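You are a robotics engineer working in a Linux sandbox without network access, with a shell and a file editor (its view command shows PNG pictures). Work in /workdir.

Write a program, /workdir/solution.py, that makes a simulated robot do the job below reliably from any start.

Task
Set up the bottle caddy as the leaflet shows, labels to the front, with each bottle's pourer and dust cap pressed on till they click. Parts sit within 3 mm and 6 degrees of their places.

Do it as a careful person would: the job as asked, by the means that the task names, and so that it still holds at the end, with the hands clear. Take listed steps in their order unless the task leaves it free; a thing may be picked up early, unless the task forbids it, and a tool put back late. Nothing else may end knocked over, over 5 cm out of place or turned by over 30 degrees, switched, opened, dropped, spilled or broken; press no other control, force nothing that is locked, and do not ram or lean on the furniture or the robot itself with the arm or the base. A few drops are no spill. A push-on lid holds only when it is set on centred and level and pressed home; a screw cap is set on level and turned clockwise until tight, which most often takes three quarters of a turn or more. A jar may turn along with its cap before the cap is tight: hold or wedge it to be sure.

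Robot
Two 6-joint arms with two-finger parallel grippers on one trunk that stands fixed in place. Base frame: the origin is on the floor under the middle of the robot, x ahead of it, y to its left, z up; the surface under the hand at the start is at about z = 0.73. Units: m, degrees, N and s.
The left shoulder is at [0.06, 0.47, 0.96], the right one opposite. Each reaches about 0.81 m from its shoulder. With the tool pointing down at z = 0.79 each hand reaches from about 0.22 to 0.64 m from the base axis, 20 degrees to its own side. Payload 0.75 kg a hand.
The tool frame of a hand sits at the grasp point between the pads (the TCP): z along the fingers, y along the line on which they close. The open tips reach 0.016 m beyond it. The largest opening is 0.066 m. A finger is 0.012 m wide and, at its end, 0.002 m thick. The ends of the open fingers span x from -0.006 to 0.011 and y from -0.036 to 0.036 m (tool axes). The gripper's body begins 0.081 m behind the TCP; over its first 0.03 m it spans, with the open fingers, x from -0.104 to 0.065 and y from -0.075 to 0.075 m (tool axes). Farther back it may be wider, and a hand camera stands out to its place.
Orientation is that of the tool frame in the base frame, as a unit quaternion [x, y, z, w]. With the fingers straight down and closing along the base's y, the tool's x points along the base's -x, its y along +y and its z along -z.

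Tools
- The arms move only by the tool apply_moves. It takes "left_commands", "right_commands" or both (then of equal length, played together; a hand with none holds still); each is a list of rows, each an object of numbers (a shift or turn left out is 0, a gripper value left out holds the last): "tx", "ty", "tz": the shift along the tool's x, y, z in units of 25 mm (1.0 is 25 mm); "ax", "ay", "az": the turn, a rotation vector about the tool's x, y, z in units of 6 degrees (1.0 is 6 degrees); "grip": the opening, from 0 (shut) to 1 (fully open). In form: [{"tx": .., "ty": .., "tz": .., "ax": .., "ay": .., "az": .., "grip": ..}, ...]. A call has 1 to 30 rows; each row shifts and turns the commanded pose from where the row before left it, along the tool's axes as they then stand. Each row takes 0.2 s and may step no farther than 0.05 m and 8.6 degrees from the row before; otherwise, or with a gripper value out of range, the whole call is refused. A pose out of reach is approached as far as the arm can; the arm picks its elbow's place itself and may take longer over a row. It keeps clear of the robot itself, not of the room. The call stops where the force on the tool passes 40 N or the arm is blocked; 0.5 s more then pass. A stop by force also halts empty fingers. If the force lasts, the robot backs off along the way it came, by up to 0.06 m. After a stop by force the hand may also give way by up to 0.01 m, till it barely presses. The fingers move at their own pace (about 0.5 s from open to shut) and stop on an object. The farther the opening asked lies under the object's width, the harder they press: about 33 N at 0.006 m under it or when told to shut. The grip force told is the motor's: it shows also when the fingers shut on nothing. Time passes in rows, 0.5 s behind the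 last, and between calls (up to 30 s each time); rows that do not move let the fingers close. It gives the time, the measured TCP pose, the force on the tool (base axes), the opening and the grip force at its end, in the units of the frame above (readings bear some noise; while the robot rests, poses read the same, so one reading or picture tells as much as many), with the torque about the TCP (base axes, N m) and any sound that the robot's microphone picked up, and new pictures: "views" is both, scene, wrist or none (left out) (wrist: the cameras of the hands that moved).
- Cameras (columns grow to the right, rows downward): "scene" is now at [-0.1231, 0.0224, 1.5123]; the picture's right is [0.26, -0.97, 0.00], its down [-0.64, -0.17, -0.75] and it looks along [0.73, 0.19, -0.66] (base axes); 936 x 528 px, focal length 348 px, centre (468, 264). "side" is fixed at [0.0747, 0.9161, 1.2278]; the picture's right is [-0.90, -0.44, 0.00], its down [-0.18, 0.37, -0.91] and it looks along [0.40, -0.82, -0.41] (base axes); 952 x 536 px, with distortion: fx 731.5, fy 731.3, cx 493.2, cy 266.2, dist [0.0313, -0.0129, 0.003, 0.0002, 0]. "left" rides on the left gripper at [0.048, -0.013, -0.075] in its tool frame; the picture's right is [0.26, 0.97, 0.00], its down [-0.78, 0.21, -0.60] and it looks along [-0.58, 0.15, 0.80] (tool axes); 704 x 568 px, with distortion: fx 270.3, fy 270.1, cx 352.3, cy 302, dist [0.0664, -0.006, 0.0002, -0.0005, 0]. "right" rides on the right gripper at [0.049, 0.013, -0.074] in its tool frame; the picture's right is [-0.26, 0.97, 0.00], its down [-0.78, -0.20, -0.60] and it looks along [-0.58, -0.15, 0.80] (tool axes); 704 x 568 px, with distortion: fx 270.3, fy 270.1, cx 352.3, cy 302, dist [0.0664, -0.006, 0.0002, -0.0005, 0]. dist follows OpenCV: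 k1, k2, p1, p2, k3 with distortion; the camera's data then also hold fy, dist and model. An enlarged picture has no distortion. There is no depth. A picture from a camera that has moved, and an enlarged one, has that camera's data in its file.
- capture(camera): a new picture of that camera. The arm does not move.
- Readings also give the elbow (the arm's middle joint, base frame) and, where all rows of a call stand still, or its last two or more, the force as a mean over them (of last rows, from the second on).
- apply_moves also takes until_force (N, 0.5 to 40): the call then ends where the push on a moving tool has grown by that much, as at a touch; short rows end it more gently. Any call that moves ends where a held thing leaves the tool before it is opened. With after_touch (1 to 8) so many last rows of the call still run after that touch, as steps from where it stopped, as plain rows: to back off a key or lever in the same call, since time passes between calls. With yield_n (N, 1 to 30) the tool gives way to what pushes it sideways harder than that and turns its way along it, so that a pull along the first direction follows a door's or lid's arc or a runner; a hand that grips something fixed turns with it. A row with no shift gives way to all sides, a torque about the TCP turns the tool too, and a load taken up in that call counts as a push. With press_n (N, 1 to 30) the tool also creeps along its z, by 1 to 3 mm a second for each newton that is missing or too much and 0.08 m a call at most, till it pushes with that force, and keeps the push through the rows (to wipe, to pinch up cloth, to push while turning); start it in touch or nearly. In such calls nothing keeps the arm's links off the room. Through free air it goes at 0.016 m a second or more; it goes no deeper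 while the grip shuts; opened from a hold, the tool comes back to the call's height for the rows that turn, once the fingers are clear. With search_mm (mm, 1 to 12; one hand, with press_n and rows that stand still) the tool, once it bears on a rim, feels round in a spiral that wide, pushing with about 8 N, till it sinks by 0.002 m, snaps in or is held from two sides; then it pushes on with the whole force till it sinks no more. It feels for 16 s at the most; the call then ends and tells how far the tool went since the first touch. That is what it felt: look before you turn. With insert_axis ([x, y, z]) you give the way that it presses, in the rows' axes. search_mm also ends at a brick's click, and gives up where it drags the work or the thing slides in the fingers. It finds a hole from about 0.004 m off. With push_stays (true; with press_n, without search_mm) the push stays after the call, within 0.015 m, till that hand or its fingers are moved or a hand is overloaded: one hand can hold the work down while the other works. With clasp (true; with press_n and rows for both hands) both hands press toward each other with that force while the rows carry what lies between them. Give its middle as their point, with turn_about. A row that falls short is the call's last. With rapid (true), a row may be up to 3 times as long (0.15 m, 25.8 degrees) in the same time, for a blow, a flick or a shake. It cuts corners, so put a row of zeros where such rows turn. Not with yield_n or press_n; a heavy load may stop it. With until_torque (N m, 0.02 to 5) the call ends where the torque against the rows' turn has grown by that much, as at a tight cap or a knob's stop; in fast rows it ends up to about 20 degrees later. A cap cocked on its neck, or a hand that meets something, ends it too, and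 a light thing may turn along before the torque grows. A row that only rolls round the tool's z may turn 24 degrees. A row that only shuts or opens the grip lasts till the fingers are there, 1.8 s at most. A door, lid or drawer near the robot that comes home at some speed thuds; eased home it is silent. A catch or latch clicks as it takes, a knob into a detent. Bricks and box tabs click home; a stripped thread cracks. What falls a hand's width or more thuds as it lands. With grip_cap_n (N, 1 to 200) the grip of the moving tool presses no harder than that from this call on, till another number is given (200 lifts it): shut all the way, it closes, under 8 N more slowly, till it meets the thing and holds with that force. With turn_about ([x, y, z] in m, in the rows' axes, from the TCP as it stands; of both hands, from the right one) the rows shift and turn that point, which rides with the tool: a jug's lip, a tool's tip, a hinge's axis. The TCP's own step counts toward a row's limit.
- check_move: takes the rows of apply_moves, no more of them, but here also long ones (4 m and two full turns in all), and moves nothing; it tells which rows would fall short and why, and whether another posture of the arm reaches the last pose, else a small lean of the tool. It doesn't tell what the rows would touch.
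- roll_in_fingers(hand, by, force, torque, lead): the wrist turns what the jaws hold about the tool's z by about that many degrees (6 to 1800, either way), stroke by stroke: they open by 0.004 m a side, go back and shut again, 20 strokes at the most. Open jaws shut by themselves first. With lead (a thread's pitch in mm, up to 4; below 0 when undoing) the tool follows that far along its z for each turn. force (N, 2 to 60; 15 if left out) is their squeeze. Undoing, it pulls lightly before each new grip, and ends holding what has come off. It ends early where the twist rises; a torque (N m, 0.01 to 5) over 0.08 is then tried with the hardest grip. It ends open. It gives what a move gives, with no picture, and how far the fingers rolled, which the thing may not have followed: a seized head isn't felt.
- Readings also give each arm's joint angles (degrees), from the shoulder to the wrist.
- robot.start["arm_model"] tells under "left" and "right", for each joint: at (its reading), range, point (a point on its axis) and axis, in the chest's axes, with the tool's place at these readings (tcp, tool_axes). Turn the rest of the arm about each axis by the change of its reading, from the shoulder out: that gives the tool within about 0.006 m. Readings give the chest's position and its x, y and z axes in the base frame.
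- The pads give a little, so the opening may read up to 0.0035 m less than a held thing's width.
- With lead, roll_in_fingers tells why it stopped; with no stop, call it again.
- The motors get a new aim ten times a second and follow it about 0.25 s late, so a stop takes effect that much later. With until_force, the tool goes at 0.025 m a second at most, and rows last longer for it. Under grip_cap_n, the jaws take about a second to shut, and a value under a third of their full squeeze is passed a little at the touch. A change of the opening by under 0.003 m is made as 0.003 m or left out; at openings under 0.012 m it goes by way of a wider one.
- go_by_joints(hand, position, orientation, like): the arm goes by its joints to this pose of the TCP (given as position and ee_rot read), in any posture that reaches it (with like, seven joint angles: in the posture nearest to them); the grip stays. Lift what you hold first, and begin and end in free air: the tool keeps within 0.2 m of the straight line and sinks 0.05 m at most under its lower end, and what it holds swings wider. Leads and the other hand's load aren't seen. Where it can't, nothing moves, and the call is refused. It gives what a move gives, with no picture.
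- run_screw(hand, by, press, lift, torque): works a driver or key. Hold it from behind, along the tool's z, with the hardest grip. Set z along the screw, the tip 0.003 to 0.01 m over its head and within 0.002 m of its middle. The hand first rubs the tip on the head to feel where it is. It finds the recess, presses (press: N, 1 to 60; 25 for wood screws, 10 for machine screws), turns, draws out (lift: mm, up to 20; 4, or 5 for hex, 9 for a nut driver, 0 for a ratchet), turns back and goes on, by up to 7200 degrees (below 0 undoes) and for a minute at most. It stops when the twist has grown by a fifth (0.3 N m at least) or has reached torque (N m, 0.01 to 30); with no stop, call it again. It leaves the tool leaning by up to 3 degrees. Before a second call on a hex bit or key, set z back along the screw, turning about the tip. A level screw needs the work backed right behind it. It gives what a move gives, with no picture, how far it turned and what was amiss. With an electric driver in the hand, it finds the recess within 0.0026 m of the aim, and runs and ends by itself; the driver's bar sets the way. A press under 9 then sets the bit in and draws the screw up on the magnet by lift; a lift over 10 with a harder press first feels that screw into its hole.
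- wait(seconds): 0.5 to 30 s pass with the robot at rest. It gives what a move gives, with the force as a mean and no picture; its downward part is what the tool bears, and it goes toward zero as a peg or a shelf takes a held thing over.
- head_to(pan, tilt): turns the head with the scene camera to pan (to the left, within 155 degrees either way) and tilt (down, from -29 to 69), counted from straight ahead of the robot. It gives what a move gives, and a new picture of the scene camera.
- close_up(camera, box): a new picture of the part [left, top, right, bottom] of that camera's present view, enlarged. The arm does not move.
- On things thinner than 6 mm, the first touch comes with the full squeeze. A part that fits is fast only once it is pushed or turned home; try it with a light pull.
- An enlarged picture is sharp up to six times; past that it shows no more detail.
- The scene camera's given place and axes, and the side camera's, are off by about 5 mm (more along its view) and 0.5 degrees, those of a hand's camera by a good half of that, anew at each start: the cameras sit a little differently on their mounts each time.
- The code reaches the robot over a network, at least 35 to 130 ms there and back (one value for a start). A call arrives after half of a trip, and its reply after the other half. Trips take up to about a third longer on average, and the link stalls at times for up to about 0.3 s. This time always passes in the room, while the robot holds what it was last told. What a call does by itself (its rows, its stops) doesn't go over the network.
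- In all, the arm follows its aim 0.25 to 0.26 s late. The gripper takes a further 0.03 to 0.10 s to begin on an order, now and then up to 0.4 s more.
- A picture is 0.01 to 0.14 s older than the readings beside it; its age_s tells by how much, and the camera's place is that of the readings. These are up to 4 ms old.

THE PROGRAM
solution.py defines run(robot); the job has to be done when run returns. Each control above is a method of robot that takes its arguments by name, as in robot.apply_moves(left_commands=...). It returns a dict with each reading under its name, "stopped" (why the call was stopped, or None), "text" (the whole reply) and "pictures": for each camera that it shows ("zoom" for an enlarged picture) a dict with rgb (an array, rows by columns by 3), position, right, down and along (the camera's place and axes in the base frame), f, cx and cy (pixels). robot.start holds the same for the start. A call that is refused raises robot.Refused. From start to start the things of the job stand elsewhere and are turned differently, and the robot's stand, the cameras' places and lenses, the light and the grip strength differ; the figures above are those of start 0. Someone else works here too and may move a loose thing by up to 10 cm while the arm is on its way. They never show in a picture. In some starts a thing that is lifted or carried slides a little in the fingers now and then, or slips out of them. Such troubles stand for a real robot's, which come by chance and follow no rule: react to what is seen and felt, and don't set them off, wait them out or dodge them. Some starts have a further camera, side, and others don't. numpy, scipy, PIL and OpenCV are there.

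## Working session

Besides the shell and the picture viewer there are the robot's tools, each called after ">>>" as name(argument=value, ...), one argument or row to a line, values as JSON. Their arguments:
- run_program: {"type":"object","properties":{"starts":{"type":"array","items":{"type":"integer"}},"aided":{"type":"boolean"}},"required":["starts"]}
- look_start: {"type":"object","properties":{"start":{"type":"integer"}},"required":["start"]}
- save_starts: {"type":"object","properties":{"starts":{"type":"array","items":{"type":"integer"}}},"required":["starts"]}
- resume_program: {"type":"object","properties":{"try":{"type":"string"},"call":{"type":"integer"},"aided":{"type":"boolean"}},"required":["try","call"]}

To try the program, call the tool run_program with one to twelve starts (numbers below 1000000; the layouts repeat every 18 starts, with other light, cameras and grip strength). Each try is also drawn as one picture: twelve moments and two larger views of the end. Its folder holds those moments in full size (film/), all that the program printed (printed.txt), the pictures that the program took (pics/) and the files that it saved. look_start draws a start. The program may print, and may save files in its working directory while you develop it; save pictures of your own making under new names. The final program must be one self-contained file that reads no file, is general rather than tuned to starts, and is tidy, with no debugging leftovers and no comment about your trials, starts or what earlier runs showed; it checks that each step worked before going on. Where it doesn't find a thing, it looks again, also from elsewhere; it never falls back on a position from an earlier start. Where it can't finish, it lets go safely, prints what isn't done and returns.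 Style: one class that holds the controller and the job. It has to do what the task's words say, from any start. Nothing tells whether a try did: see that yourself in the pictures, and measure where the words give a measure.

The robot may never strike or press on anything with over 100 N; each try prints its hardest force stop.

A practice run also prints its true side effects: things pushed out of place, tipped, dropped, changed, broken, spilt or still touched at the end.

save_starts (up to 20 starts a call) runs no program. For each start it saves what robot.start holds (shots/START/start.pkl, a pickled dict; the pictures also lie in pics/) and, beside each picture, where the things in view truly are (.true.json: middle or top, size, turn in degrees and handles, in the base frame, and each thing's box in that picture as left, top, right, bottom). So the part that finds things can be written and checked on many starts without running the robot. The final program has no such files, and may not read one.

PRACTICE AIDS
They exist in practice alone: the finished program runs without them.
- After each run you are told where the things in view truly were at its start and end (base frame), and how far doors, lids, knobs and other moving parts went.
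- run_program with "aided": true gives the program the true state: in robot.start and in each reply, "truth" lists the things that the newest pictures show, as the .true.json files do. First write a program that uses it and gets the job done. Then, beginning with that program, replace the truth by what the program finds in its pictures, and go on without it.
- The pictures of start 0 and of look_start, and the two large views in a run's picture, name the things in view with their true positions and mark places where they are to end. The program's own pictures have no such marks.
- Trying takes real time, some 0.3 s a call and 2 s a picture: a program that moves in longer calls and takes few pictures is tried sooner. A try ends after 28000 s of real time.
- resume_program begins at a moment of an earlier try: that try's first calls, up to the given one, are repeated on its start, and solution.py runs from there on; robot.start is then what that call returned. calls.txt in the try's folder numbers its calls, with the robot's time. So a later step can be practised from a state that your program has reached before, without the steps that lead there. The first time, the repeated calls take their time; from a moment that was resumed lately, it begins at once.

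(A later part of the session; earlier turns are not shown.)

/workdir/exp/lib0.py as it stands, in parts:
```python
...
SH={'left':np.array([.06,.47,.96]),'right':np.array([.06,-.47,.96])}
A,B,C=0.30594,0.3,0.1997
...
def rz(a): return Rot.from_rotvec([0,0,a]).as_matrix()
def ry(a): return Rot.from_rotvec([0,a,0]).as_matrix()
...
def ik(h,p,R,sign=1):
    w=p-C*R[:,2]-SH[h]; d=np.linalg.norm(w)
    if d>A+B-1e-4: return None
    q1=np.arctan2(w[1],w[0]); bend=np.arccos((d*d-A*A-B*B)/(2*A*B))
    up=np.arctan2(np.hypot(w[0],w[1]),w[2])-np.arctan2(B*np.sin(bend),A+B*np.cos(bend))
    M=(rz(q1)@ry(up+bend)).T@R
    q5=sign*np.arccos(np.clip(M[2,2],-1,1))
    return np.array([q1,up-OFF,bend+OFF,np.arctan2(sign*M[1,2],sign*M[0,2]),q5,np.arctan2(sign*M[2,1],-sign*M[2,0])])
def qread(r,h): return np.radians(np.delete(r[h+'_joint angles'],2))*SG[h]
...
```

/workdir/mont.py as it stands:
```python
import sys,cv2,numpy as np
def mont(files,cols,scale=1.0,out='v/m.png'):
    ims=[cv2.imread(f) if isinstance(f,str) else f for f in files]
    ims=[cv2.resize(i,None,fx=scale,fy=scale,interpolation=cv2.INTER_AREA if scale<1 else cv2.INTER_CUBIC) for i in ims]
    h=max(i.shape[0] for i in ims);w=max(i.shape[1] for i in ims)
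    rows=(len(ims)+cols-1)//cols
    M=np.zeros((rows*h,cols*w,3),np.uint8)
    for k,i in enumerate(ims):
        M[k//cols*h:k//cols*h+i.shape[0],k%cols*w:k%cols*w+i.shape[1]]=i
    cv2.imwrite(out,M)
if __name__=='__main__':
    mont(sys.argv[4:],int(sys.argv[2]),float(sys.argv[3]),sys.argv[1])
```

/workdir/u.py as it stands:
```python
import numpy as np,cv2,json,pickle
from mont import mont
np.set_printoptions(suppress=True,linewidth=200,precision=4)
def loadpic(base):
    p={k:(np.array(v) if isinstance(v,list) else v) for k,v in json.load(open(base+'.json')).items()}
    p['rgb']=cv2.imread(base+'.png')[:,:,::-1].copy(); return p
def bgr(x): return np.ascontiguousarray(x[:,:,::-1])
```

View /workdir/v/a.png

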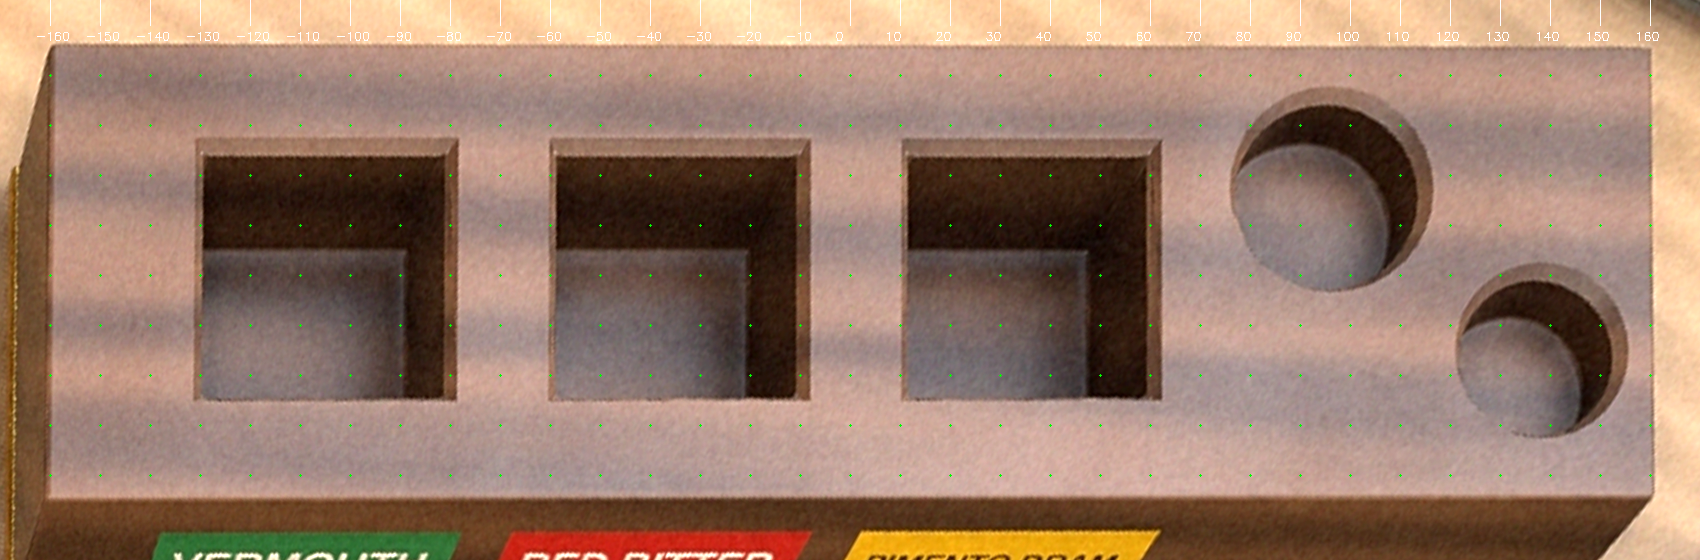

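View /workdir/v/b.png

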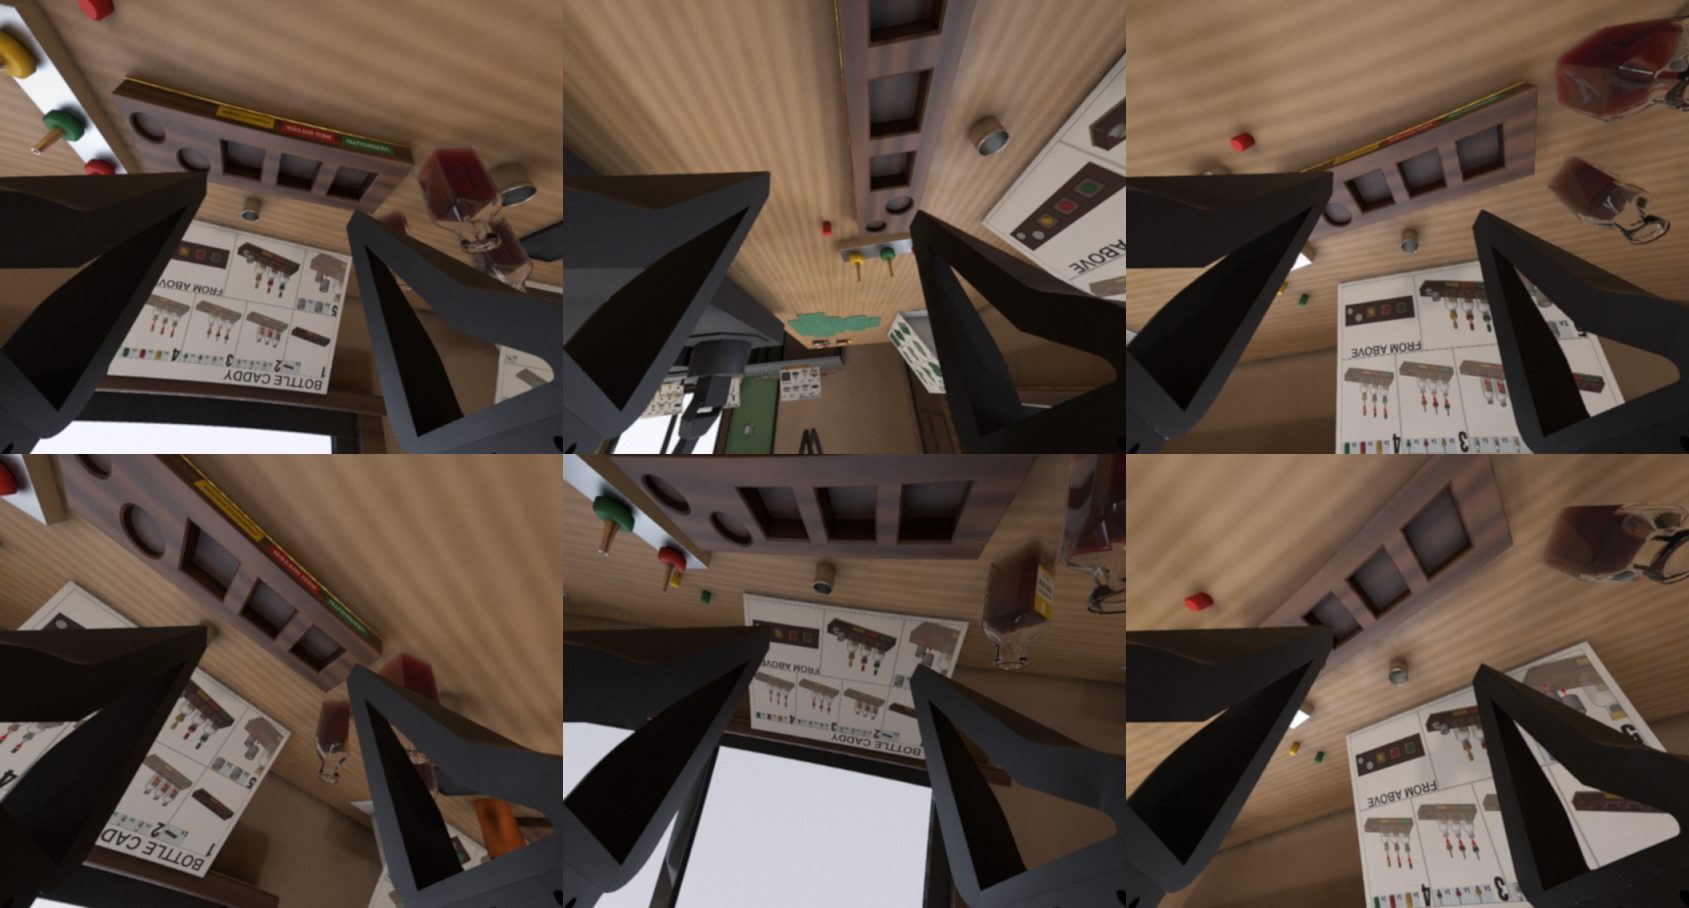

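```bash
cd /workdir; cat > exp/sfm.py <<'E'
# offline ground truth of wrist camera poses: SIFT bundle adjustment, gauge from the readings
import sys; sys.path.insert(0,'.'); sys.path.insert(0,'exp')
from u import *; from lib0 import *
from scipy.optimize import least_squares
from scipy.sparse import lil_matrix
run=sys.argv[1]
L=[e for e in pickle.load(open(run+'/log.pkl','rb')) if e['tag'] in('rand','step')]
masks={}
for h in SH:
    g=np.stack([e['pic']['rgb'].mean(2) for e in L if e['h']==h and e['tag']=='rand'])
    masks[h]=cv2.erode((np.percentile(g,85,axis=0)>85).astype(np.uint8),np.ones((11,11)))
sift=cv2.SIFT_create(contrastThreshold=.02)
F=[]
for e in L:
    p=e['pic'];k,d=sift.detectAndCompute(cv2.cvtColor(p['rgb'],cv2.COLOR_RGB2GRAY),masks[e['h']])
    K=np.array([[p['f'],0,p['cx']],[0,p['fy'],p['cy']],[0,0,1]])
    F.append((cv2.undistortPointsIter(np.float32([x.pt for x in k])[:,None]+.25,K,p['dist'],None,None,(3,30,1e-6))[:,0],d))
print([len(f[0]) for f in F])
cv2.imwrite('v/a.png',np.hstack(list(masks.values()))*255)
pickle.dump(masks,open(run+'/masks.pkl','wb'))
E
python3 exp/sfm.py runs/004_start5; python3 exp/sfm.py runs/004_start23 > /dev/null
mkdir -p src; cat > src/a_geometry.py <<'E'
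"""Set up the bottle caddy: bottles, pourers, dust caps and measures, in the leaflet's order."""
from types import SimpleNamespace as Record

import cv2
import numpy as np
from scipy.spatial import ConvexHull
from scipy.spatial.transform import Rotation

MM = 0.001
DEG = np.pi / 180
EX, EY, EZ = np.eye(3)


# ---------------------------------------------------------------- poses (4 x 4 matrices)

def unit(v):
    v = np.asarray(v, float)
    return v / np.maximum(np.linalg.norm(v, axis=-1, keepdims=True), 1e-12)


def wrap(angle):
    return (angle + np.pi) % (2 * np.pi) - np.pi


def turn(vector):
    return cv2.Rodrigues(np.asarray(vector, float))[0]


def frame(place=(0, 0, 0), axes=None):
    pose = np.eye(4)
    pose[:3, 3] = place
    if axes is not None:
        pose[:3, :3] = axes
    return pose


def inverse(pose):
    return frame(-pose[:3, :3].T @ pose[:3, 3], pose[:3, :3].T)


def carry(pose, points):
    return np.asarray(points) @ pose[:3, :3].T + pose[:3, 3]


def nudged(pose, step):
    """The pose shifted by step[:3] and turned about its own origin by step[3:]."""
    return frame(pose[:3, 3] + step[:3], turn(step[3:]) @ pose[:3, :3])


def difference(pose, origin):
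    """The step with which nudged() leads from origin to pose."""
    spin = Rotation.from_matrix(pose[:3, :3] @ origin[:3, :3].T).as_rotvec()
    return np.r_[pose[:3, 3] - origin[:3, 3], spin]


def shifted(pose, shift):
    return frame(pose[:3, 3] + shift, pose[:3, :3])


def cross_matrix(v):
    return np.array([[0, -v[2], v[1]], [v[2], 0, -v[0]], [-v[1], v[0], 0]])


def lever(arm):
    """Turns a small motion about one point into the same motion about that point plus arm."""
    matrix = np.eye(6)
    matrix[:3, 3:] = -cross_matrix(arm)
    return matrix


def spread(shift_mm, turn_deg, axes=np.eye(3)):
    """Covariance of a pose from its standard deviations along and about the given axes."""
    sigma = np.r_[np.ones(3) * shift_mm * MM, np.ones(3) * turn_deg * DEG]
    both = np.kron(np.eye(2), axes)
    return both @ np.diag(sigma ** 2) @ both.T
E
cat > src/b_shapes.py <<'E'


# ---------------------------------------------------------------- shapes (given in mm)
# An edge sample is a row: point, direction, the normals of the two faces that meet there,
# whether it shows as a crease (else only on the outline), the colour on its inner side, weight.

ANY, GREEN, RED, YELLOW, WINE, DARK = range(6)


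def edge_rows(points, along, first, second, crease, colour, weight):
    count = len(points)
    vectors = [np.broadcast_to(unit(v), (count, 3)) for v in (along, first, second)]
    return np.hstack([np.asarray(points) * MM, *vectors, np.tile([crease, colour, weight], (count, 1))])


def line(start, end, first, second, pitch, crease=True, colour=ANY, weight=1.0):
    start, end = np.array(start, float), np.array(end, float)
    count = max(1, round(np.linalg.norm(end - start) / pitch))
    points = start + np.outer((np.arange(count) + 0.5) / count, end - start)
    return edge_rows(points, end - start, first, second, crease, colour, weight)


def spokes(count, phase=0.0):
    angle = (np.arange(count) + phase) * 2 * np.pi / count
    return np.c_[np.cos(angle), np.sin(angle), np.zeros(count)]


def circle(centre, radius, first, second, pitch, crease=True, colour=ANY, weight=1.0):
    """A level circle; its faces' normals are given as (outward, upward)."""
    out = spokes(max(12, round(2 * np.pi * radius / pitch)))
    normals = [out * n[0] + EZ * n[1] for n in (first, second)]
    return edge_rows(centre + radius * out, np.cross(EZ, out), *normals, crease, colour, weight)


def rectangle(centre, half, first, second, pitch, **kind):
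    """A level rectangle; its faces' normals are given as (outward, upward)."""
    half = np.r_[half, 0]
    rows = []
    for out in spokes(4):
        middle, reach = centre + out * half, np.cross(EZ, out) * half
        normals = [out * n[0] + EZ * n[1] for n in (first, second)]
        rows.append(line(middle - reach, middle + reach, *normals, pitch, **kind))
    return np.vstack(rows)


def uprights(half, low, high, pitch, **kind):
    return np.vstack([line((x * half[0], y * half[1], low), (x * half[0], y * half[1], high),
                           x * EX, y * EY, pitch, **kind) for x in (-1, 1) for y in (-1, 1)])


def patch(x0, x1, y, z0, z1, pitch, **kind):
    """The border of a label on a face that looks along -y."""
    corners = np.array([(x0, y, z0), (x1, y, z0), (x1, y, z1), (x0, y, z1)], float)
    rows = []
    for start, end in zip(corners, np.roll(corners, -1, axis=0)):
        out = unit(np.cross(EY, end - start))
        rows.append(line(start, end, -EY, out, pitch, crease=2, **kind))
    return np.vstack(rows)


def solid(points):
    """A convex solid as planes (normal, offset), negative inside."""
    planes = ConvexHull(np.asarray(points, float) * MM).equations
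    return planes[np.unique(planes.round(5), axis=0, return_index=True)[1]]


def block(low, high):
    return solid([(x, y, z) for x in (low[0], high[0]) for y in (low[1], high[1]) for z in (low[2], high[2])])


SQUARE_POCKETS = {GREEN: -104, RED: -34, YELLOW: 36}
ROUND_POCKETS = {"large measure": (96, 16, 20.3), "small measure": (138, -16, 17.3)}


def caddy_shape():
    edges = [rectangle(36 * EZ, (160, 45), (1, 0), (0, 1), 4), uprights((160, 45), 6, 34, 4, crease=False)]
    for colour, x in SQUARE_POCKETS.items():
        edges.append(rectangle(np.array([x, 0, 34]), (24, 24), (-1, 0), (-1, 1), 4))
        edges.append(rectangle(np.array([x, 0, 36]), (26, 26), (0, 1), (-1, 1), 4, crease=False))
    for x, y, radius in ROUND_POCKETS.values():
        edges.append(circle((x, y, 34), radius - 2, (-1, 0), (-1, 1), 4))
        edges.append(circle((x, y, 36), radius, (0, 1), (-1, 1), 4, crease=False))
    return Record(edges=np.vstack(edges), solids=[block((-160, -45, 0), (160, 45, 36))])
E
cat > exp/fit0.py <<'E'
def make_view(pic):
    axes=Rotation.from_matrix(np.c_[pic['right'],pic['down'],pic['along']]).as_matrix()
    return Record(rgb=pic['rgb'].astype(np.float32),pose=frame(pic['position'],axes),f=np.array([pic['f'],pic.get('fy',pic['f'])]),centre=np.array([pic['cx'],pic['cy']])-.5,dist=pic.get('dist'),mask=None)
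def project(view,P):
    c=carry(inverse(view.pose),P); z=np.maximum(c[...,2:],1e-3); xy=np.clip(c[...,:2]/z,-2,2)
    if view.dist is not None:
        k1,k2,p1,p2,_=view.dist; x,y=xy[...,0],xy[...,1]; r=x*x+y*y; g=1+k1*r+k2*r*r
        xy=np.stack([x*g+2*p1*x*y+p2*(r+2*x*x),y*g+p1*(r+2*y*y)+2*p2*x*y],-1)
    return xy*view.f+view.centre
def outline(view,E,pose):
    eye=carry(inverse(pose),view.pose[:3,3]); ray=eye-E[:,:3]
    a=(ray*E[:,6:9]).sum(1)>0; b=(ray*E[:,9:12]).sum(1)>0
    E=E[np.where(E[:,12]==2,a,np.where(E[:,12]==1,a|b,a^b))]
    P=carry(pose,E[:,:3]); px=project(view,P); H,W=view.rgb.shape[:2]
    ok=(px>3).all(1)&(px[:,0]<W-4)&(px[:,1]<H-4)
    E,P,px=E[ok],P[ok],px[ok]
    if view.mask is not None:
        ok=view.mask[px[:,1].astype(int),px[:,0].astype(int)]>0; E,P,px=E[ok],P[ok],px[ok]
    D=np.stack([(project(view,P+1e-5*e)-px)/1e-5 for e in np.eye(3)],2)
    t=unit(np.einsum('nij,nj->ni',D,E[:,3:6]@pose[:3,:3].T)); n=np.c_[t[:,1],-t[:,0]]
    J=np.concatenate([D,np.cross((P-pose[:3,3])[:,None],D)],2)
    return E,px,n,J
def samp(im,xy): return cv2.remap(im,xy.astype(np.float32),None,cv2.INTER_LINEAR,borderMode=cv2.BORDER_REPLICATE)
def coarse(view,E,pose,cov,rng=np.random.default_rng(0)):
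    E,px,n,J=outline(view,E,pose); L=np.linalg.cholesky(cov); J=J@L
    G=np.einsum('nij,nik->jk',J,J)/len(J); seeds=np.zeros((1,6))
    for d,w in [(8,100),(5,8),(3,4),(2,2)]:
        im=np.log(cv2.GaussianBlur(view.rgb,(0,0),d/2.5)+8)
        S=np.linalg.cholesky(np.linalg.inv(np.eye(6)+G/w**2))
        X=seeds[rng.integers(len(seeds),size=2000)]+rng.normal(size=(2000,6))@S.T
        xy=px+np.einsum('nij,kj->kni',J,X)
        g=np.linalg.norm(samp(im,xy+d*n)-samp(im,xy-d*n),axis=2)
        g=g/(g+.4)
        if view.mask is not None: g=np.where(samp(view.mask,xy)>0,g,.4)
        sc=g.mean(1)-.002*(X**2).sum(1)
        seeds=X[np.argsort(-sc)[:12]]
    return nudged(pose,L@seeds[0])
def refine(view,E,prior,cov,pose):
    im=cv2.GaussianBlur(view.rgb,(0,0),.8); info=np.linalg.inv(cov)
    for sig in [4,3,2,1.5,1,.7,.7]:
        e,px,n,J=outline(view,E,pose); A=np.einsum('ni,nij->nj',n,J)
        s=np.arange(-int(3*sig)-3,int(3*sig)+4.)
        pr=samp(im,px[:,None]+s[None,:,None]*n[:,None])
        g=np.linalg.norm(pr[:,2:]-pr[:,:-2],axis=2); lev=pr[:,2:-2].mean(2)+15
        l,m,r=g[:,:-2],g[:,1:-1],g[:,2:]
        at=s[2:-2]+np.clip(.5*(r-l)/np.maximum(2*m-l-r,1e-6),-.5,.5)
        st=(m/lev)**2; st=st/(st+.02)*((m>=l)&(m>r))
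        dx=np.zeros(6); x0=difference(pose,prior)
        for it in range(5):
            res=at-(A@dx)[:,None]; w=st*np.exp(-.5*(res/sig)**2); W=w.sum(1); y=(w*at).sum(1)/(W+1e-9); W=W/(W+.15)
            Hh=(A.T*W)@A/sig**2/2
            dx=np.linalg.solve(Hh+info,A.T@(W*y)/sig**2/2-info@x0)
        pose=nudged(pose,dx)
    return Record(pose=pose,info=Hh,q=W.mean(),n=len(W),e=e,res=y-A@dx,W=W,px=px,nrm=n)
def draw(view,E,pose,im=None,col=(0,255,0)):
    im=bgr(view.rgb.astype(np.uint8)) if im is None else im
    for p in outline(view,E,pose)[1]: cv2.circle(im,(int(p[0]*16),int(p[1]*16)),10,col,-1,cv2.LINE_AA,4)
    return im
E
cat > exp/k1.py <<'E'
import sys; sys.path[:0]=['.','exp']
from u import *
for f in['src/a_geometry.py','src/b_shapes.py','exp/fit0.py']: exec(open(f).read())
E=caddy_shape().edges; T=frame([.474,.031,.73],turn(-87*DEG*EZ))
for run in sys.argv[1:]:
    L=[e for e in pickle.load(open(run+'/log.pkl','rb')) if e['tag'] in('rand','step')]
    ims=[];out=[]
    masks={}
    for h in('left','right'):
        g=np.stack([e['pic']['rgb'][...,0].astype(float)-e['pic']['rgb'][...,2] for e in L if e['h']==h and e['tag']=='rand'])
        masks[h]=cv2.erode((cv2.blur(np.percentile(g,90,axis=0),(3,3))>22).astype(np.uint8),np.ones((9,9)))
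    for e in L:
        v=make_view(e['pic']); v.mask=masks[e['h']]
        M=lever(T[:3,3]-v.pose[:3,3]); cov=M@spread(8,3.5)@M.T
        r=max((refine(v,E,T,cov,coarse(v,E,T,cov)) for _ in range(2)),key=lambda r:r.q)
        cam=T@inverse(r.pose)@v.pose; d=difference(cam,v.pose)
        if e['tag']=='rand' and len(ims)%3==0: print(e['h'],'%.2f'%r.q,r.n,np.round(d[:3]*1000,1),np.round(d[3:]/DEG,2))
        ims.append(draw(v,E,r.pose,draw(v,E,T,col=(0,0,255))))
        M=lever(r.pose[:3,3]-v.pose[:3,3])
        out.append(dict(h=e['h'],tag=e['tag'],r=e['r'],cmd=e['cmd'],cam=cam,read=v.pose,q=r.q,info=M.T@r.info@M))
    pickle.dump(out,open(run+'/cams.pkl','wb'))
mont(ims[:3]+ims[66:69],3,.8,'v/a.png')
E
time python3 exp/k1.py runs/004_start5 runs/004_start23
```

```text
[1123, 721, 1085, 872, 951, 811, 776, 669, 769, 614, 777, 1029, 672, 1189, 1009, 935, 958, 656, 928, 647, 1007, 798, 1109, 674, 662, 711, 780, 917, 614, 486, 744, 778, 752, 714, 761, 700, 728, 797, 795, 802, 797, 772, 783, 800, 816, 768, 749, 804, 803, 770, 755, 707, 749, 770, 766, 766, 733, 799, 805, 768, 806, 773, 767, 736, 750, 736, 661, 665, 774, 580, 559, 944, 820, 841, 633, 565, 816, 1157, 667, 547, 560, 531, 739, 1010, 928, 554, 894, 764, 823, 622, 578, 771, 758, 432, 609, 933, 837, 779, 773, 753, 762, 788, 808, 825, 841, 825, 844, 842, 771, 810, 733, 768, 813, 759, 800, 772, 802, 834, 833, 779, 843, 782, 816, 788, 766, 796, 815, 759, 808, 827, 770, 793]
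left 0.72 385 [-1.2 -7.   1.9] [-0.84 -1.44 -0.84]
left 0.76 354 [-2.9 -6.8  1.4] [-0.47 -1.6  -0.84]
left 0.65 313 [-1.6 -7.3 -3.6] [ 0.18 -2.48  0.42]
left 0.65 360 [ 1.3 -8.4  1.6] [ 0.32 -2.08 -0.07]
left 0.54 289 [-2.8  0.2 -4.5] [-1.46 -2.96 -0.92]
left 0.69 365 [-1.  -7.8  2.1] [-0.09 -2.29 -0.63]
left 0.61 366 [-3.  -3.4 -2.9] [-0.58 -2.51 -0.35]
left 0.77 410 [ -1.9 -11.    3. ] [-0.83 -1.05 -1.28]
left 0.59 253 [ 3.8 -9.6  1. ] [ 0.08 -1.46 -0.21]
left 0.78 251 [-5.1 -6.1  2.6] [-0.78 -1.09 -1.48]
right 0.77 313 [-4.   3.5 -5.1] [-2.54 -2.44  3.89]
right 0.79 367 [-1.3  3.4 -2. ] [-2.62 -2.5   3.37]
right 0.78 314 [-1.9  2.  -2.3] [-2.05 -2.83  2.65]
right 0.76 337 [-2.9  7.   0.5] [-3.19 -2.16  3.44]
right 0.72 276 [-4.1  3.5 -2.3] [-2.95 -2.87  2.43]
right 0.72 362 [-6.2  4.7 -7.1] [-1.91 -3.66  3.23]
right 0.74 394 [-1.5  1.3 -0.4] [-1.63 -3.    2.76]
right 0.73 344 [-2.9  2.9 -3.7] [-2.5  -2.83  1.99]
right 0.76 322 [-2.8  2.8 -3.1] [-2.69 -2.54  2.84]
right 0.63 389 [-5.8  7.4 -3.1] [-3.   -2.32  2.64]
left 0.74 398 [-5.  -8.7  4.2] [-0.84 -1.18 -0.99]
left 0.78 361 [-6.1 -8.1  4.5] [-0.74 -1.39 -1.1 ]
left 0.74 317 [-1.6 -2.8  3. ] [ 1.25 -2.42 -0.05]
left 0.73 369 [-1.4 -5.6  4.3] [ 0.47 -1.64 -0.29]
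left 0.65 309 [  9.1 -14.7   5.5] [1.83 1.15 0.14]
left 0.77 374 [-4.5 -6.3  4.5] [-0.05 -1.85 -0.89]
left 0.64 387 [-5.8 -4.9  1.3] [-0.49 -2.02 -0.44]
left 0.79 414 [ -6.4 -10.4   4.5] [-0.71 -0.47 -1.38]
left 0.63 262 [ 2.2 -5.9  3.6] [ 0.19 -1.1  -0.63]
left 0.80 260 [ -8.2 -10.    5.2] [-0.73 -0.88 -1.56]
right 0.80 317 [-2.4  2.3 -7.5] [-2.79 -2.45  3.52]
right 0.81 369 [ 1.1  1.4 -3.8] [-2.71 -2.79  3.17]
right 0.80 325 [-2.  -0.3 -5.1] [-2.44 -2.89  2.39]
right 0.77 339 [ 0.8  6.1 -0.7] [-3.04 -2.3   3.18]
right 0.74 295 [-1.5  0.5 -6. ] [-2.97 -2.74  2.4 ]
right 0.74 359 [-7.7  8.2 -8.3] [-2.39 -2.94  3.14]
right 0.79 401 [-1.4 -0.6 -3. ] [-2.06 -2.86  2.45]
right 0.77 345 [-2.4 -0.1 -5.7] [-2.92 -2.93  1.91]
right 0.79 322 [-1.2  1.1 -5.4] [-2.89 -2.76  2.63]
right 0.70 393 [ 1.7  9.8 -1.1] [-3.01 -2.16  3.16]
real	1m21.994s
user	1m32.737s
sys	0m4.527s
```

View /workdir/v/a.png

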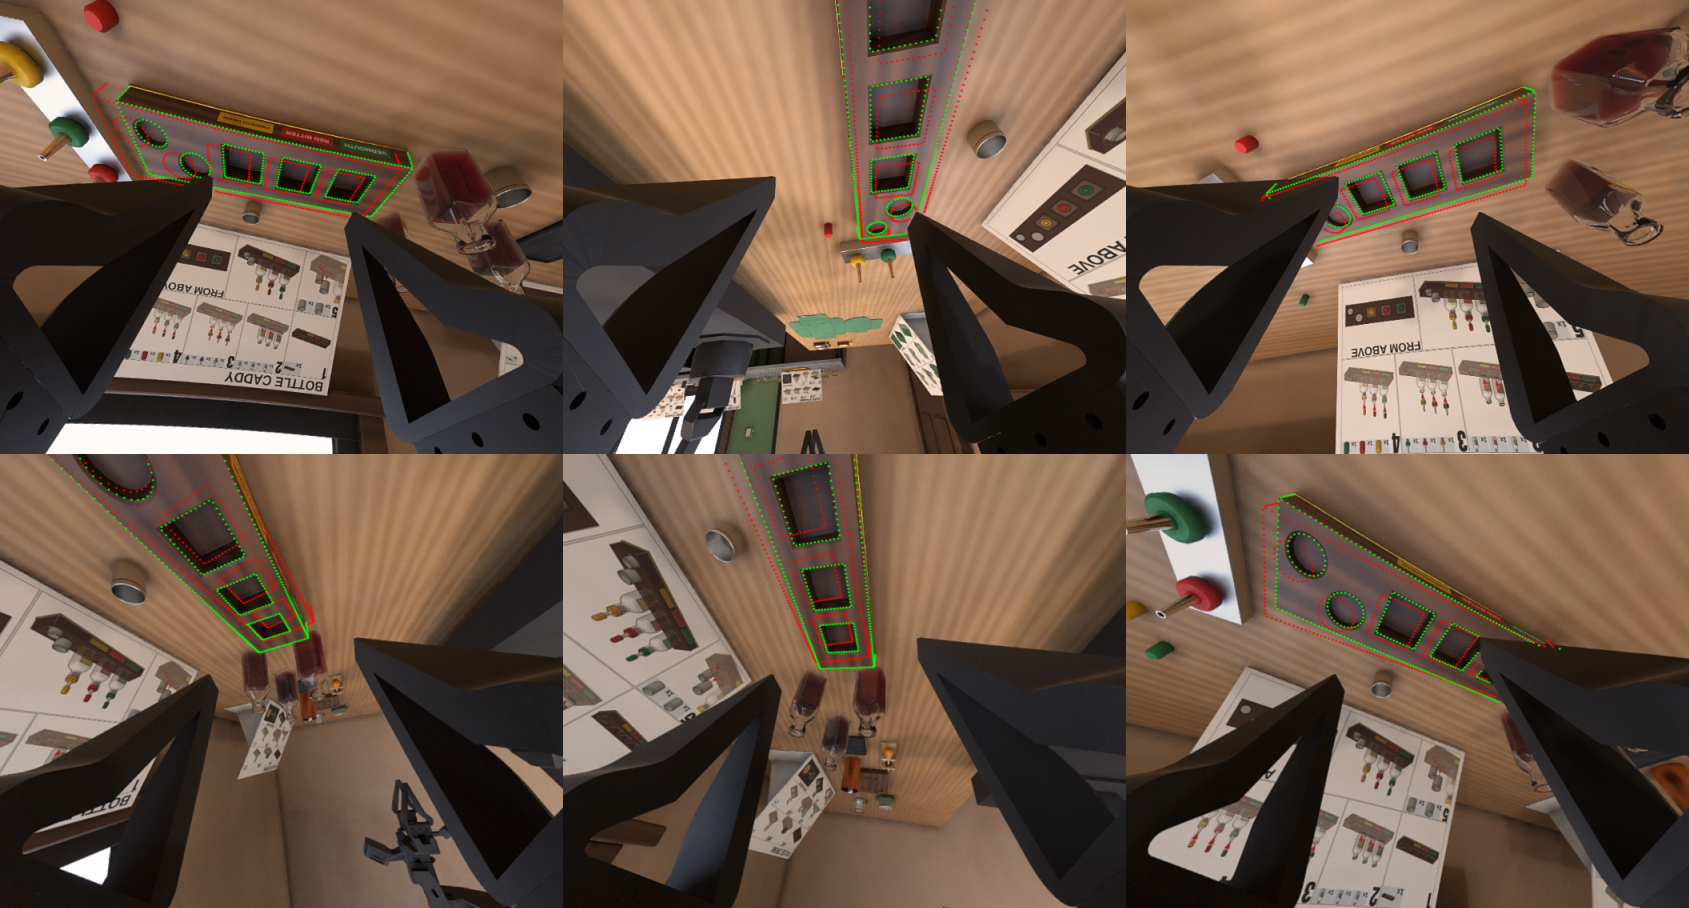

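```bash
cd /workdir; cat > exp/k2.py <<'E'
import sys; sys.path[:0]=['.','exp']
from u import *; import lib0 as l0
for f in['src/a_geometry.py']: exec(open(f).read())
def chain(h,q):
    S=l0.SH[h]; R1=l0.rz(q[0]); R2=R1@l0.ry(q[1]+l0.OFF); E=S+l0.A*R2[:,2]; R3=R2@l0.ry(q[2]-l0.OFF); W=E+l0.B*R3[:,2]
    R4=R3@l0.rz(q[3]); R5=R4@l0.ry(q[4])
    return np.array([S,S,E,W,W,W]),np.array([EZ,R1[:,1],R1[:,1],R3[:,2],R4[:,1],R5[:,2]])
def feats(e):
    h=e['h'];q=l0.qread(e['r'],h);P,Ax=chain(h,q);c=e['read'][:3,3]
    J=np.vstack([np.cross(Ax,c-P).T,Ax.T])
    p,R=l0.pose(e['r'],h)
    ms=[(1,.8,(P[1]+P[2])/2),(2,.7,(P[2]+P[3])/2),(5,.9,P[3]+.07*R[:,2])]
    tau=np.array([sum(Ax[j]@np.cross(x-P[j],-9.81*m*EZ) for k,m,x in ms if k>=j) for j in range(6)])
    qc=l0.ik(h,*e['cmd'],np.sign(q[4])); lag=wrap(q-qc)/DEG
    dirn=np.clip((lag-[0,1.6,.15,0,.15,0])/[.2,1.1,.45,.35,.35,.35],-1,1)
    return dict(off=J*2*DEG,mount=np.kron(np.eye(2),R)*np.r_[[3*MM]*3,[.4*DEG]*3],base=lever(c-[.474,.031,.75])*np.r_[[.5*MM]*3,.01*DEG,.01*DEG,.4*DEG],
      base6=lever(c-l0.SH[h])*np.r_[[5*MM]*3,[1*DEG]*3], mountR=np.kron(np.eye(2),R)[:,3:]*3*DEG,
      grav=(J*tau*DEG*[0,.3,.5,2,2,0])[:,1:5],lash=J*dirn*.5*DEG,gsign=(J*np.tanh(tau/.05)*DEG)[:,3:5],scale=J*(q-[0,.5,1.2,0,1,0])*.02,
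      sin=np.hstack([J*np.sin(q),J*np.cos(q)])*DEG,sin2=np.hstack([J*np.sin(2*q),J*np.cos(2*q)])*DEG,
      link=np.vstack([np.c_[unit(P[2]-P[1]),Ax[3]],np.zeros((3,2))])*3*MM),tau,dirn
if __name__=='__main__':
 for run in sys.argv[1:]:
  D=pickle.load(open(run+'/cams.pkl','rb'))
  for h in('left','right'):
    L=[e for i,e in enumerate(D) if e['h']==h and e['q']>.62 and (e['tag']=='rand' or i%6==0)]
    F=[feats(e)[0] for e in L]; Y=[difference(e['cam'],e['read']) for e in L]
    Wh=[np.linalg.cholesky(np.linalg.inv(np.linalg.inv(e['info'])*4+spread(.3,.06))).T for e in L]
    print(run,h,len(L))
    for extra in([],['grav'],['lash'],['gsign'],['scale'],['sin'],['sin2'],['link'],['base6'],['mountR'],['grav','gsign'],['grav','gsign','lash'],['grav','gsign','scale'],['grav','gsign','lash','scale']):
        ks=['off','mount','base']+extra
        X=[np.hstack([f[k] for k in ks]) for f in F]; w=np.ones(len(L))
        for it in range(6):
            A=np.vstack([a*W@x for a,W,x in zip(w,Wh,X)]); b=np.hstack([a*W@y for a,W,y in zip(w,Wh,Y)])
            th=np.linalg.solve(A.T@A+np.eye(A.shape[1]),A.T@b)
            res=np.array([y-x@th for x,y in zip(X,Y)]); chi=np.array([np.linalg.norm(W@r) for W,r in zip(Wh,res)]); w=1/np.sqrt(1+(chi/np.median(chi)/2)**2)
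        print('  %-32s'%' '.join(extra),'chi %.2f'%np.median(chi),np.round(np.median(abs(res),0)*1.48/np.r_[[MM]*3,[DEG]*3],2))
    i=0
    for k in ks: n=F[0][k].shape[1]; print('     ',k,np.round(th[i:i+n],2)); i+=n
E
python3 exp/k2.py runs/004_start5 runs/004_start23
```

```text
runs/004_start5 left 30
                                   chi 1.81 [0.86 1.24 1.54 0.23 0.26 0.12]
  grav                             chi 1.78 [1.01 1.27 1.75 0.23 0.31 0.11]
  lash                             chi 1.69 [0.86 1.16 1.52 0.25 0.28 0.12]
  gsign                            chi 1.79 [0.84 1.19 1.53 0.22 0.25 0.11]
  scale                            chi 1.69 [0.93 1.29 1.65 0.24 0.27 0.11]
  sin                              chi 1.61 [1.   1.3  1.55 0.24 0.3  0.12]
  sin2                             chi 1.63 [1.   1.23 1.58 0.25 0.31 0.13]
  link                             chi 1.89 [0.91 1.32 1.55 0.27 0.29 0.14]
  base6                            chi 1.63 [0.95 1.27 1.63 0.25 0.35 0.13]
  mountR                           chi 1.82 [0.86 1.23 1.54 0.23 0.26 0.12]
  grav gsign                       chi 1.68 [0.96 1.16 1.65 0.21 0.27 0.11]
  grav gsign lash                  chi 1.68 [0.89 1.12 1.56 0.23 0.27 0.1 ]
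  grav gsign scale                 chi 1.70 [1.02 1.23 1.59 0.24 0.28 0.12]
  grav gsign lash scale            chi 1.59 [0.96 1.14 1.49 0.24 0.29 0.11]
      off [-0.42 -0.19  0.35  0.59 -0.8   0.19]
      mount [-0.7   0.62  1.1  -0.64 -0.02 -0.01]
      base [-0.71  0.29 -0.38 -0.1  -0.04  2.58]
      grav [-0.06 -0.28  0.31 -0.01]
      gsign [-0.07  0.04]
      lash [ 0.03 -0.02 -0.02  0.15 -0.01  0.08]
      scale [ 0.15  0.17 -0.12  0.08 -0.04  0.08]
runs/004_start5 right 36
                                   chi 1.60 [1.34 1.07 1.09 0.26 0.33 0.18]
  grav                             chi 1.76 [1.33 1.3  1.26 0.27 0.3  0.21]
  lash                             chi 1.63 [1.27 1.18 1.02 0.27 0.35 0.19]
  gsign                            chi 1.58 [1.3  1.09 1.1  0.27 0.33 0.18]
  scale                            chi 1.65 [1.15 1.1  1.15 0.24 0.27 0.16]
  sin                              chi 1.69 [1.2  1.1  1.18 0.25 0.29 0.16]
  sin2                             chi 1.79 [1.22 1.12 1.16 0.24 0.25 0.16]
  link                             chi 1.79 [0.96 1.23 1.18 0.25 0.22 0.17]
  base6                            chi 1.47 [1.07 1.2  1.16 0.26 0.26 0.2 ]
  mountR                           chi 1.60 [1.37 1.04 1.1  0.26 0.34 0.18]
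  grav gsign                       chi 1.74 [1.31 1.25 1.27 0.26 0.33 0.21]
  grav gsign lash                  chi 1.75 [1.31 1.24 1.31 0.26 0.32 0.21]
  grav gsign scale                 chi 1.76 [1.1  1.08 0.96 0.25 0.26 0.17]
  grav gsign lash scale            chi 1.68 [1.1  1.05 1.02 0.24 0.25 0.16]
      off [ 0.69  0.45  0.24 -1.93  0.18 -0.17]
      mount [-0.32  0.11  0.85 -1.    0.12 -0.08]
      base [-0.15 -0.19 -0.42  0.05 -0.1   0.16]
      grav [-0.34 -0.34  0.05  0.2 ]
      gsign [-0.   -0.18]
      lash [ 0.02  0.01  0.    0.03  0.01 -0.01]
      scale [-0.09 -0.28 -0.51 -0.06 -0.35 -0.03]
runs/004_start23 left 34
                                   chi 1.82 [1.42 1.08 1.59 0.26 0.43 0.13]
  grav                             chi 1.82 [1.23 1.12 1.68 0.25 0.39 0.13]
  lash                             chi 1.74 [1.44 1.02 1.55 0.25 0.45 0.13]
  gsign                            chi 1.86 [1.44 1.1  1.64 0.25 0.42 0.13]
  scale                            chi 1.80 [1.25 1.11 1.64 0.26 0.4  0.14]
  sin                              chi 1.59 [1.24 1.08 1.66 0.27 0.44 0.14]
  sin2                             chi 1.65 [1.27 1.07 1.69 0.26 0.38 0.15]
  link                             chi 1.84 [1.32 1.25 1.64 0.27 0.4  0.14]
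  base6                            chi 1.58 [1.29 1.04 1.68 0.26 0.38 0.13]
  mountR                           chi 1.82 [1.4  1.09 1.57 0.26 0.43 0.13]
  grav gsign                       chi 1.76 [1.23 1.1  1.69 0.25 0.4  0.13]
  grav gsign lash                  chi 1.66 [1.24 1.08 1.68 0.27 0.37 0.12]
  grav gsign scale                 chi 1.72 [1.3  1.1  1.65 0.25 0.44 0.14]
  grav gsign lash scale            chi 1.63 [1.3  1.05 1.55 0.25 0.41 0.14]
      off [-0.39 -0.32  0.21  0.57 -0.71  0.26]
      mount [ 0.26  0.31 -0.43  0.04  0.56  0.05]
      base [-0.57  0.15  0.01 -0.    0.02  2.55]
      grav [ 0.2  -0.32  0.31  0.3 ]
      gsign [ 0.   -0.01]
      lash [ 0.   -0.07 -0.05 -0.11 -0.02 -0.06]
      scale [ 0.17  0.06  0.12 -0.03  0.23  0.02]
runs/004_start23 right 36
                                   chi 1.34 [0.98 0.76 1.   0.14 0.22 0.09]
  grav                             chi 1.34 [0.69 0.86 0.8  0.14 0.17 0.11]
  lash                             chi 1.30 [0.88 0.73 0.99 0.15 0.23 0.08]
  gsign                            chi 1.30 [0.88 0.77 0.99 0.13 0.21 0.09]
  scale                            chi 1.34 [0.64 0.85 0.88 0.14 0.21 0.1 ]
  sin                              chi 1.29 [0.62 0.78 0.8  0.14 0.19 0.11]
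  sin2                             chi 1.29 [0.66 0.81 0.83 0.14 0.21 0.1 ]
  link                             chi 1.42 [0.81 0.78 0.98 0.14 0.18 0.11]
  base6                            chi 1.14 [0.78 0.71 0.7  0.13 0.17 0.11]
  mountR                           chi 1.34 [0.98 0.75 1.   0.14 0.23 0.09]
  grav gsign                       chi 1.33 [0.71 0.88 0.81 0.13 0.17 0.11]
  grav gsign lash                  chi 1.41 [0.72 0.87 0.8  0.13 0.16 0.1 ]
  grav gsign scale                 chi 1.33 [0.64 0.79 0.76 0.13 0.22 0.11]
  grav gsign lash scale            chi 1.26 [0.65 0.8  0.78 0.13 0.22 0.09]
      off [ 0.67  0.35  0.12 -1.89  0.22 -0.17]
      mount [ 0.67 -0.43  1.46  0.24  0.42  0.04]
      base [-0.1  -0.15 -0.33  0.13  0.04  0.31]
      grav [-0.22 -0.31  0.11  0.05]
      gsign [-0.01 -0.05]
      lash [ 0.    0.01  0.03  0.01  0.04 -0.03]
      scale [-0.06 -0.16 -0.25  0.   -0.21  0.02]
```

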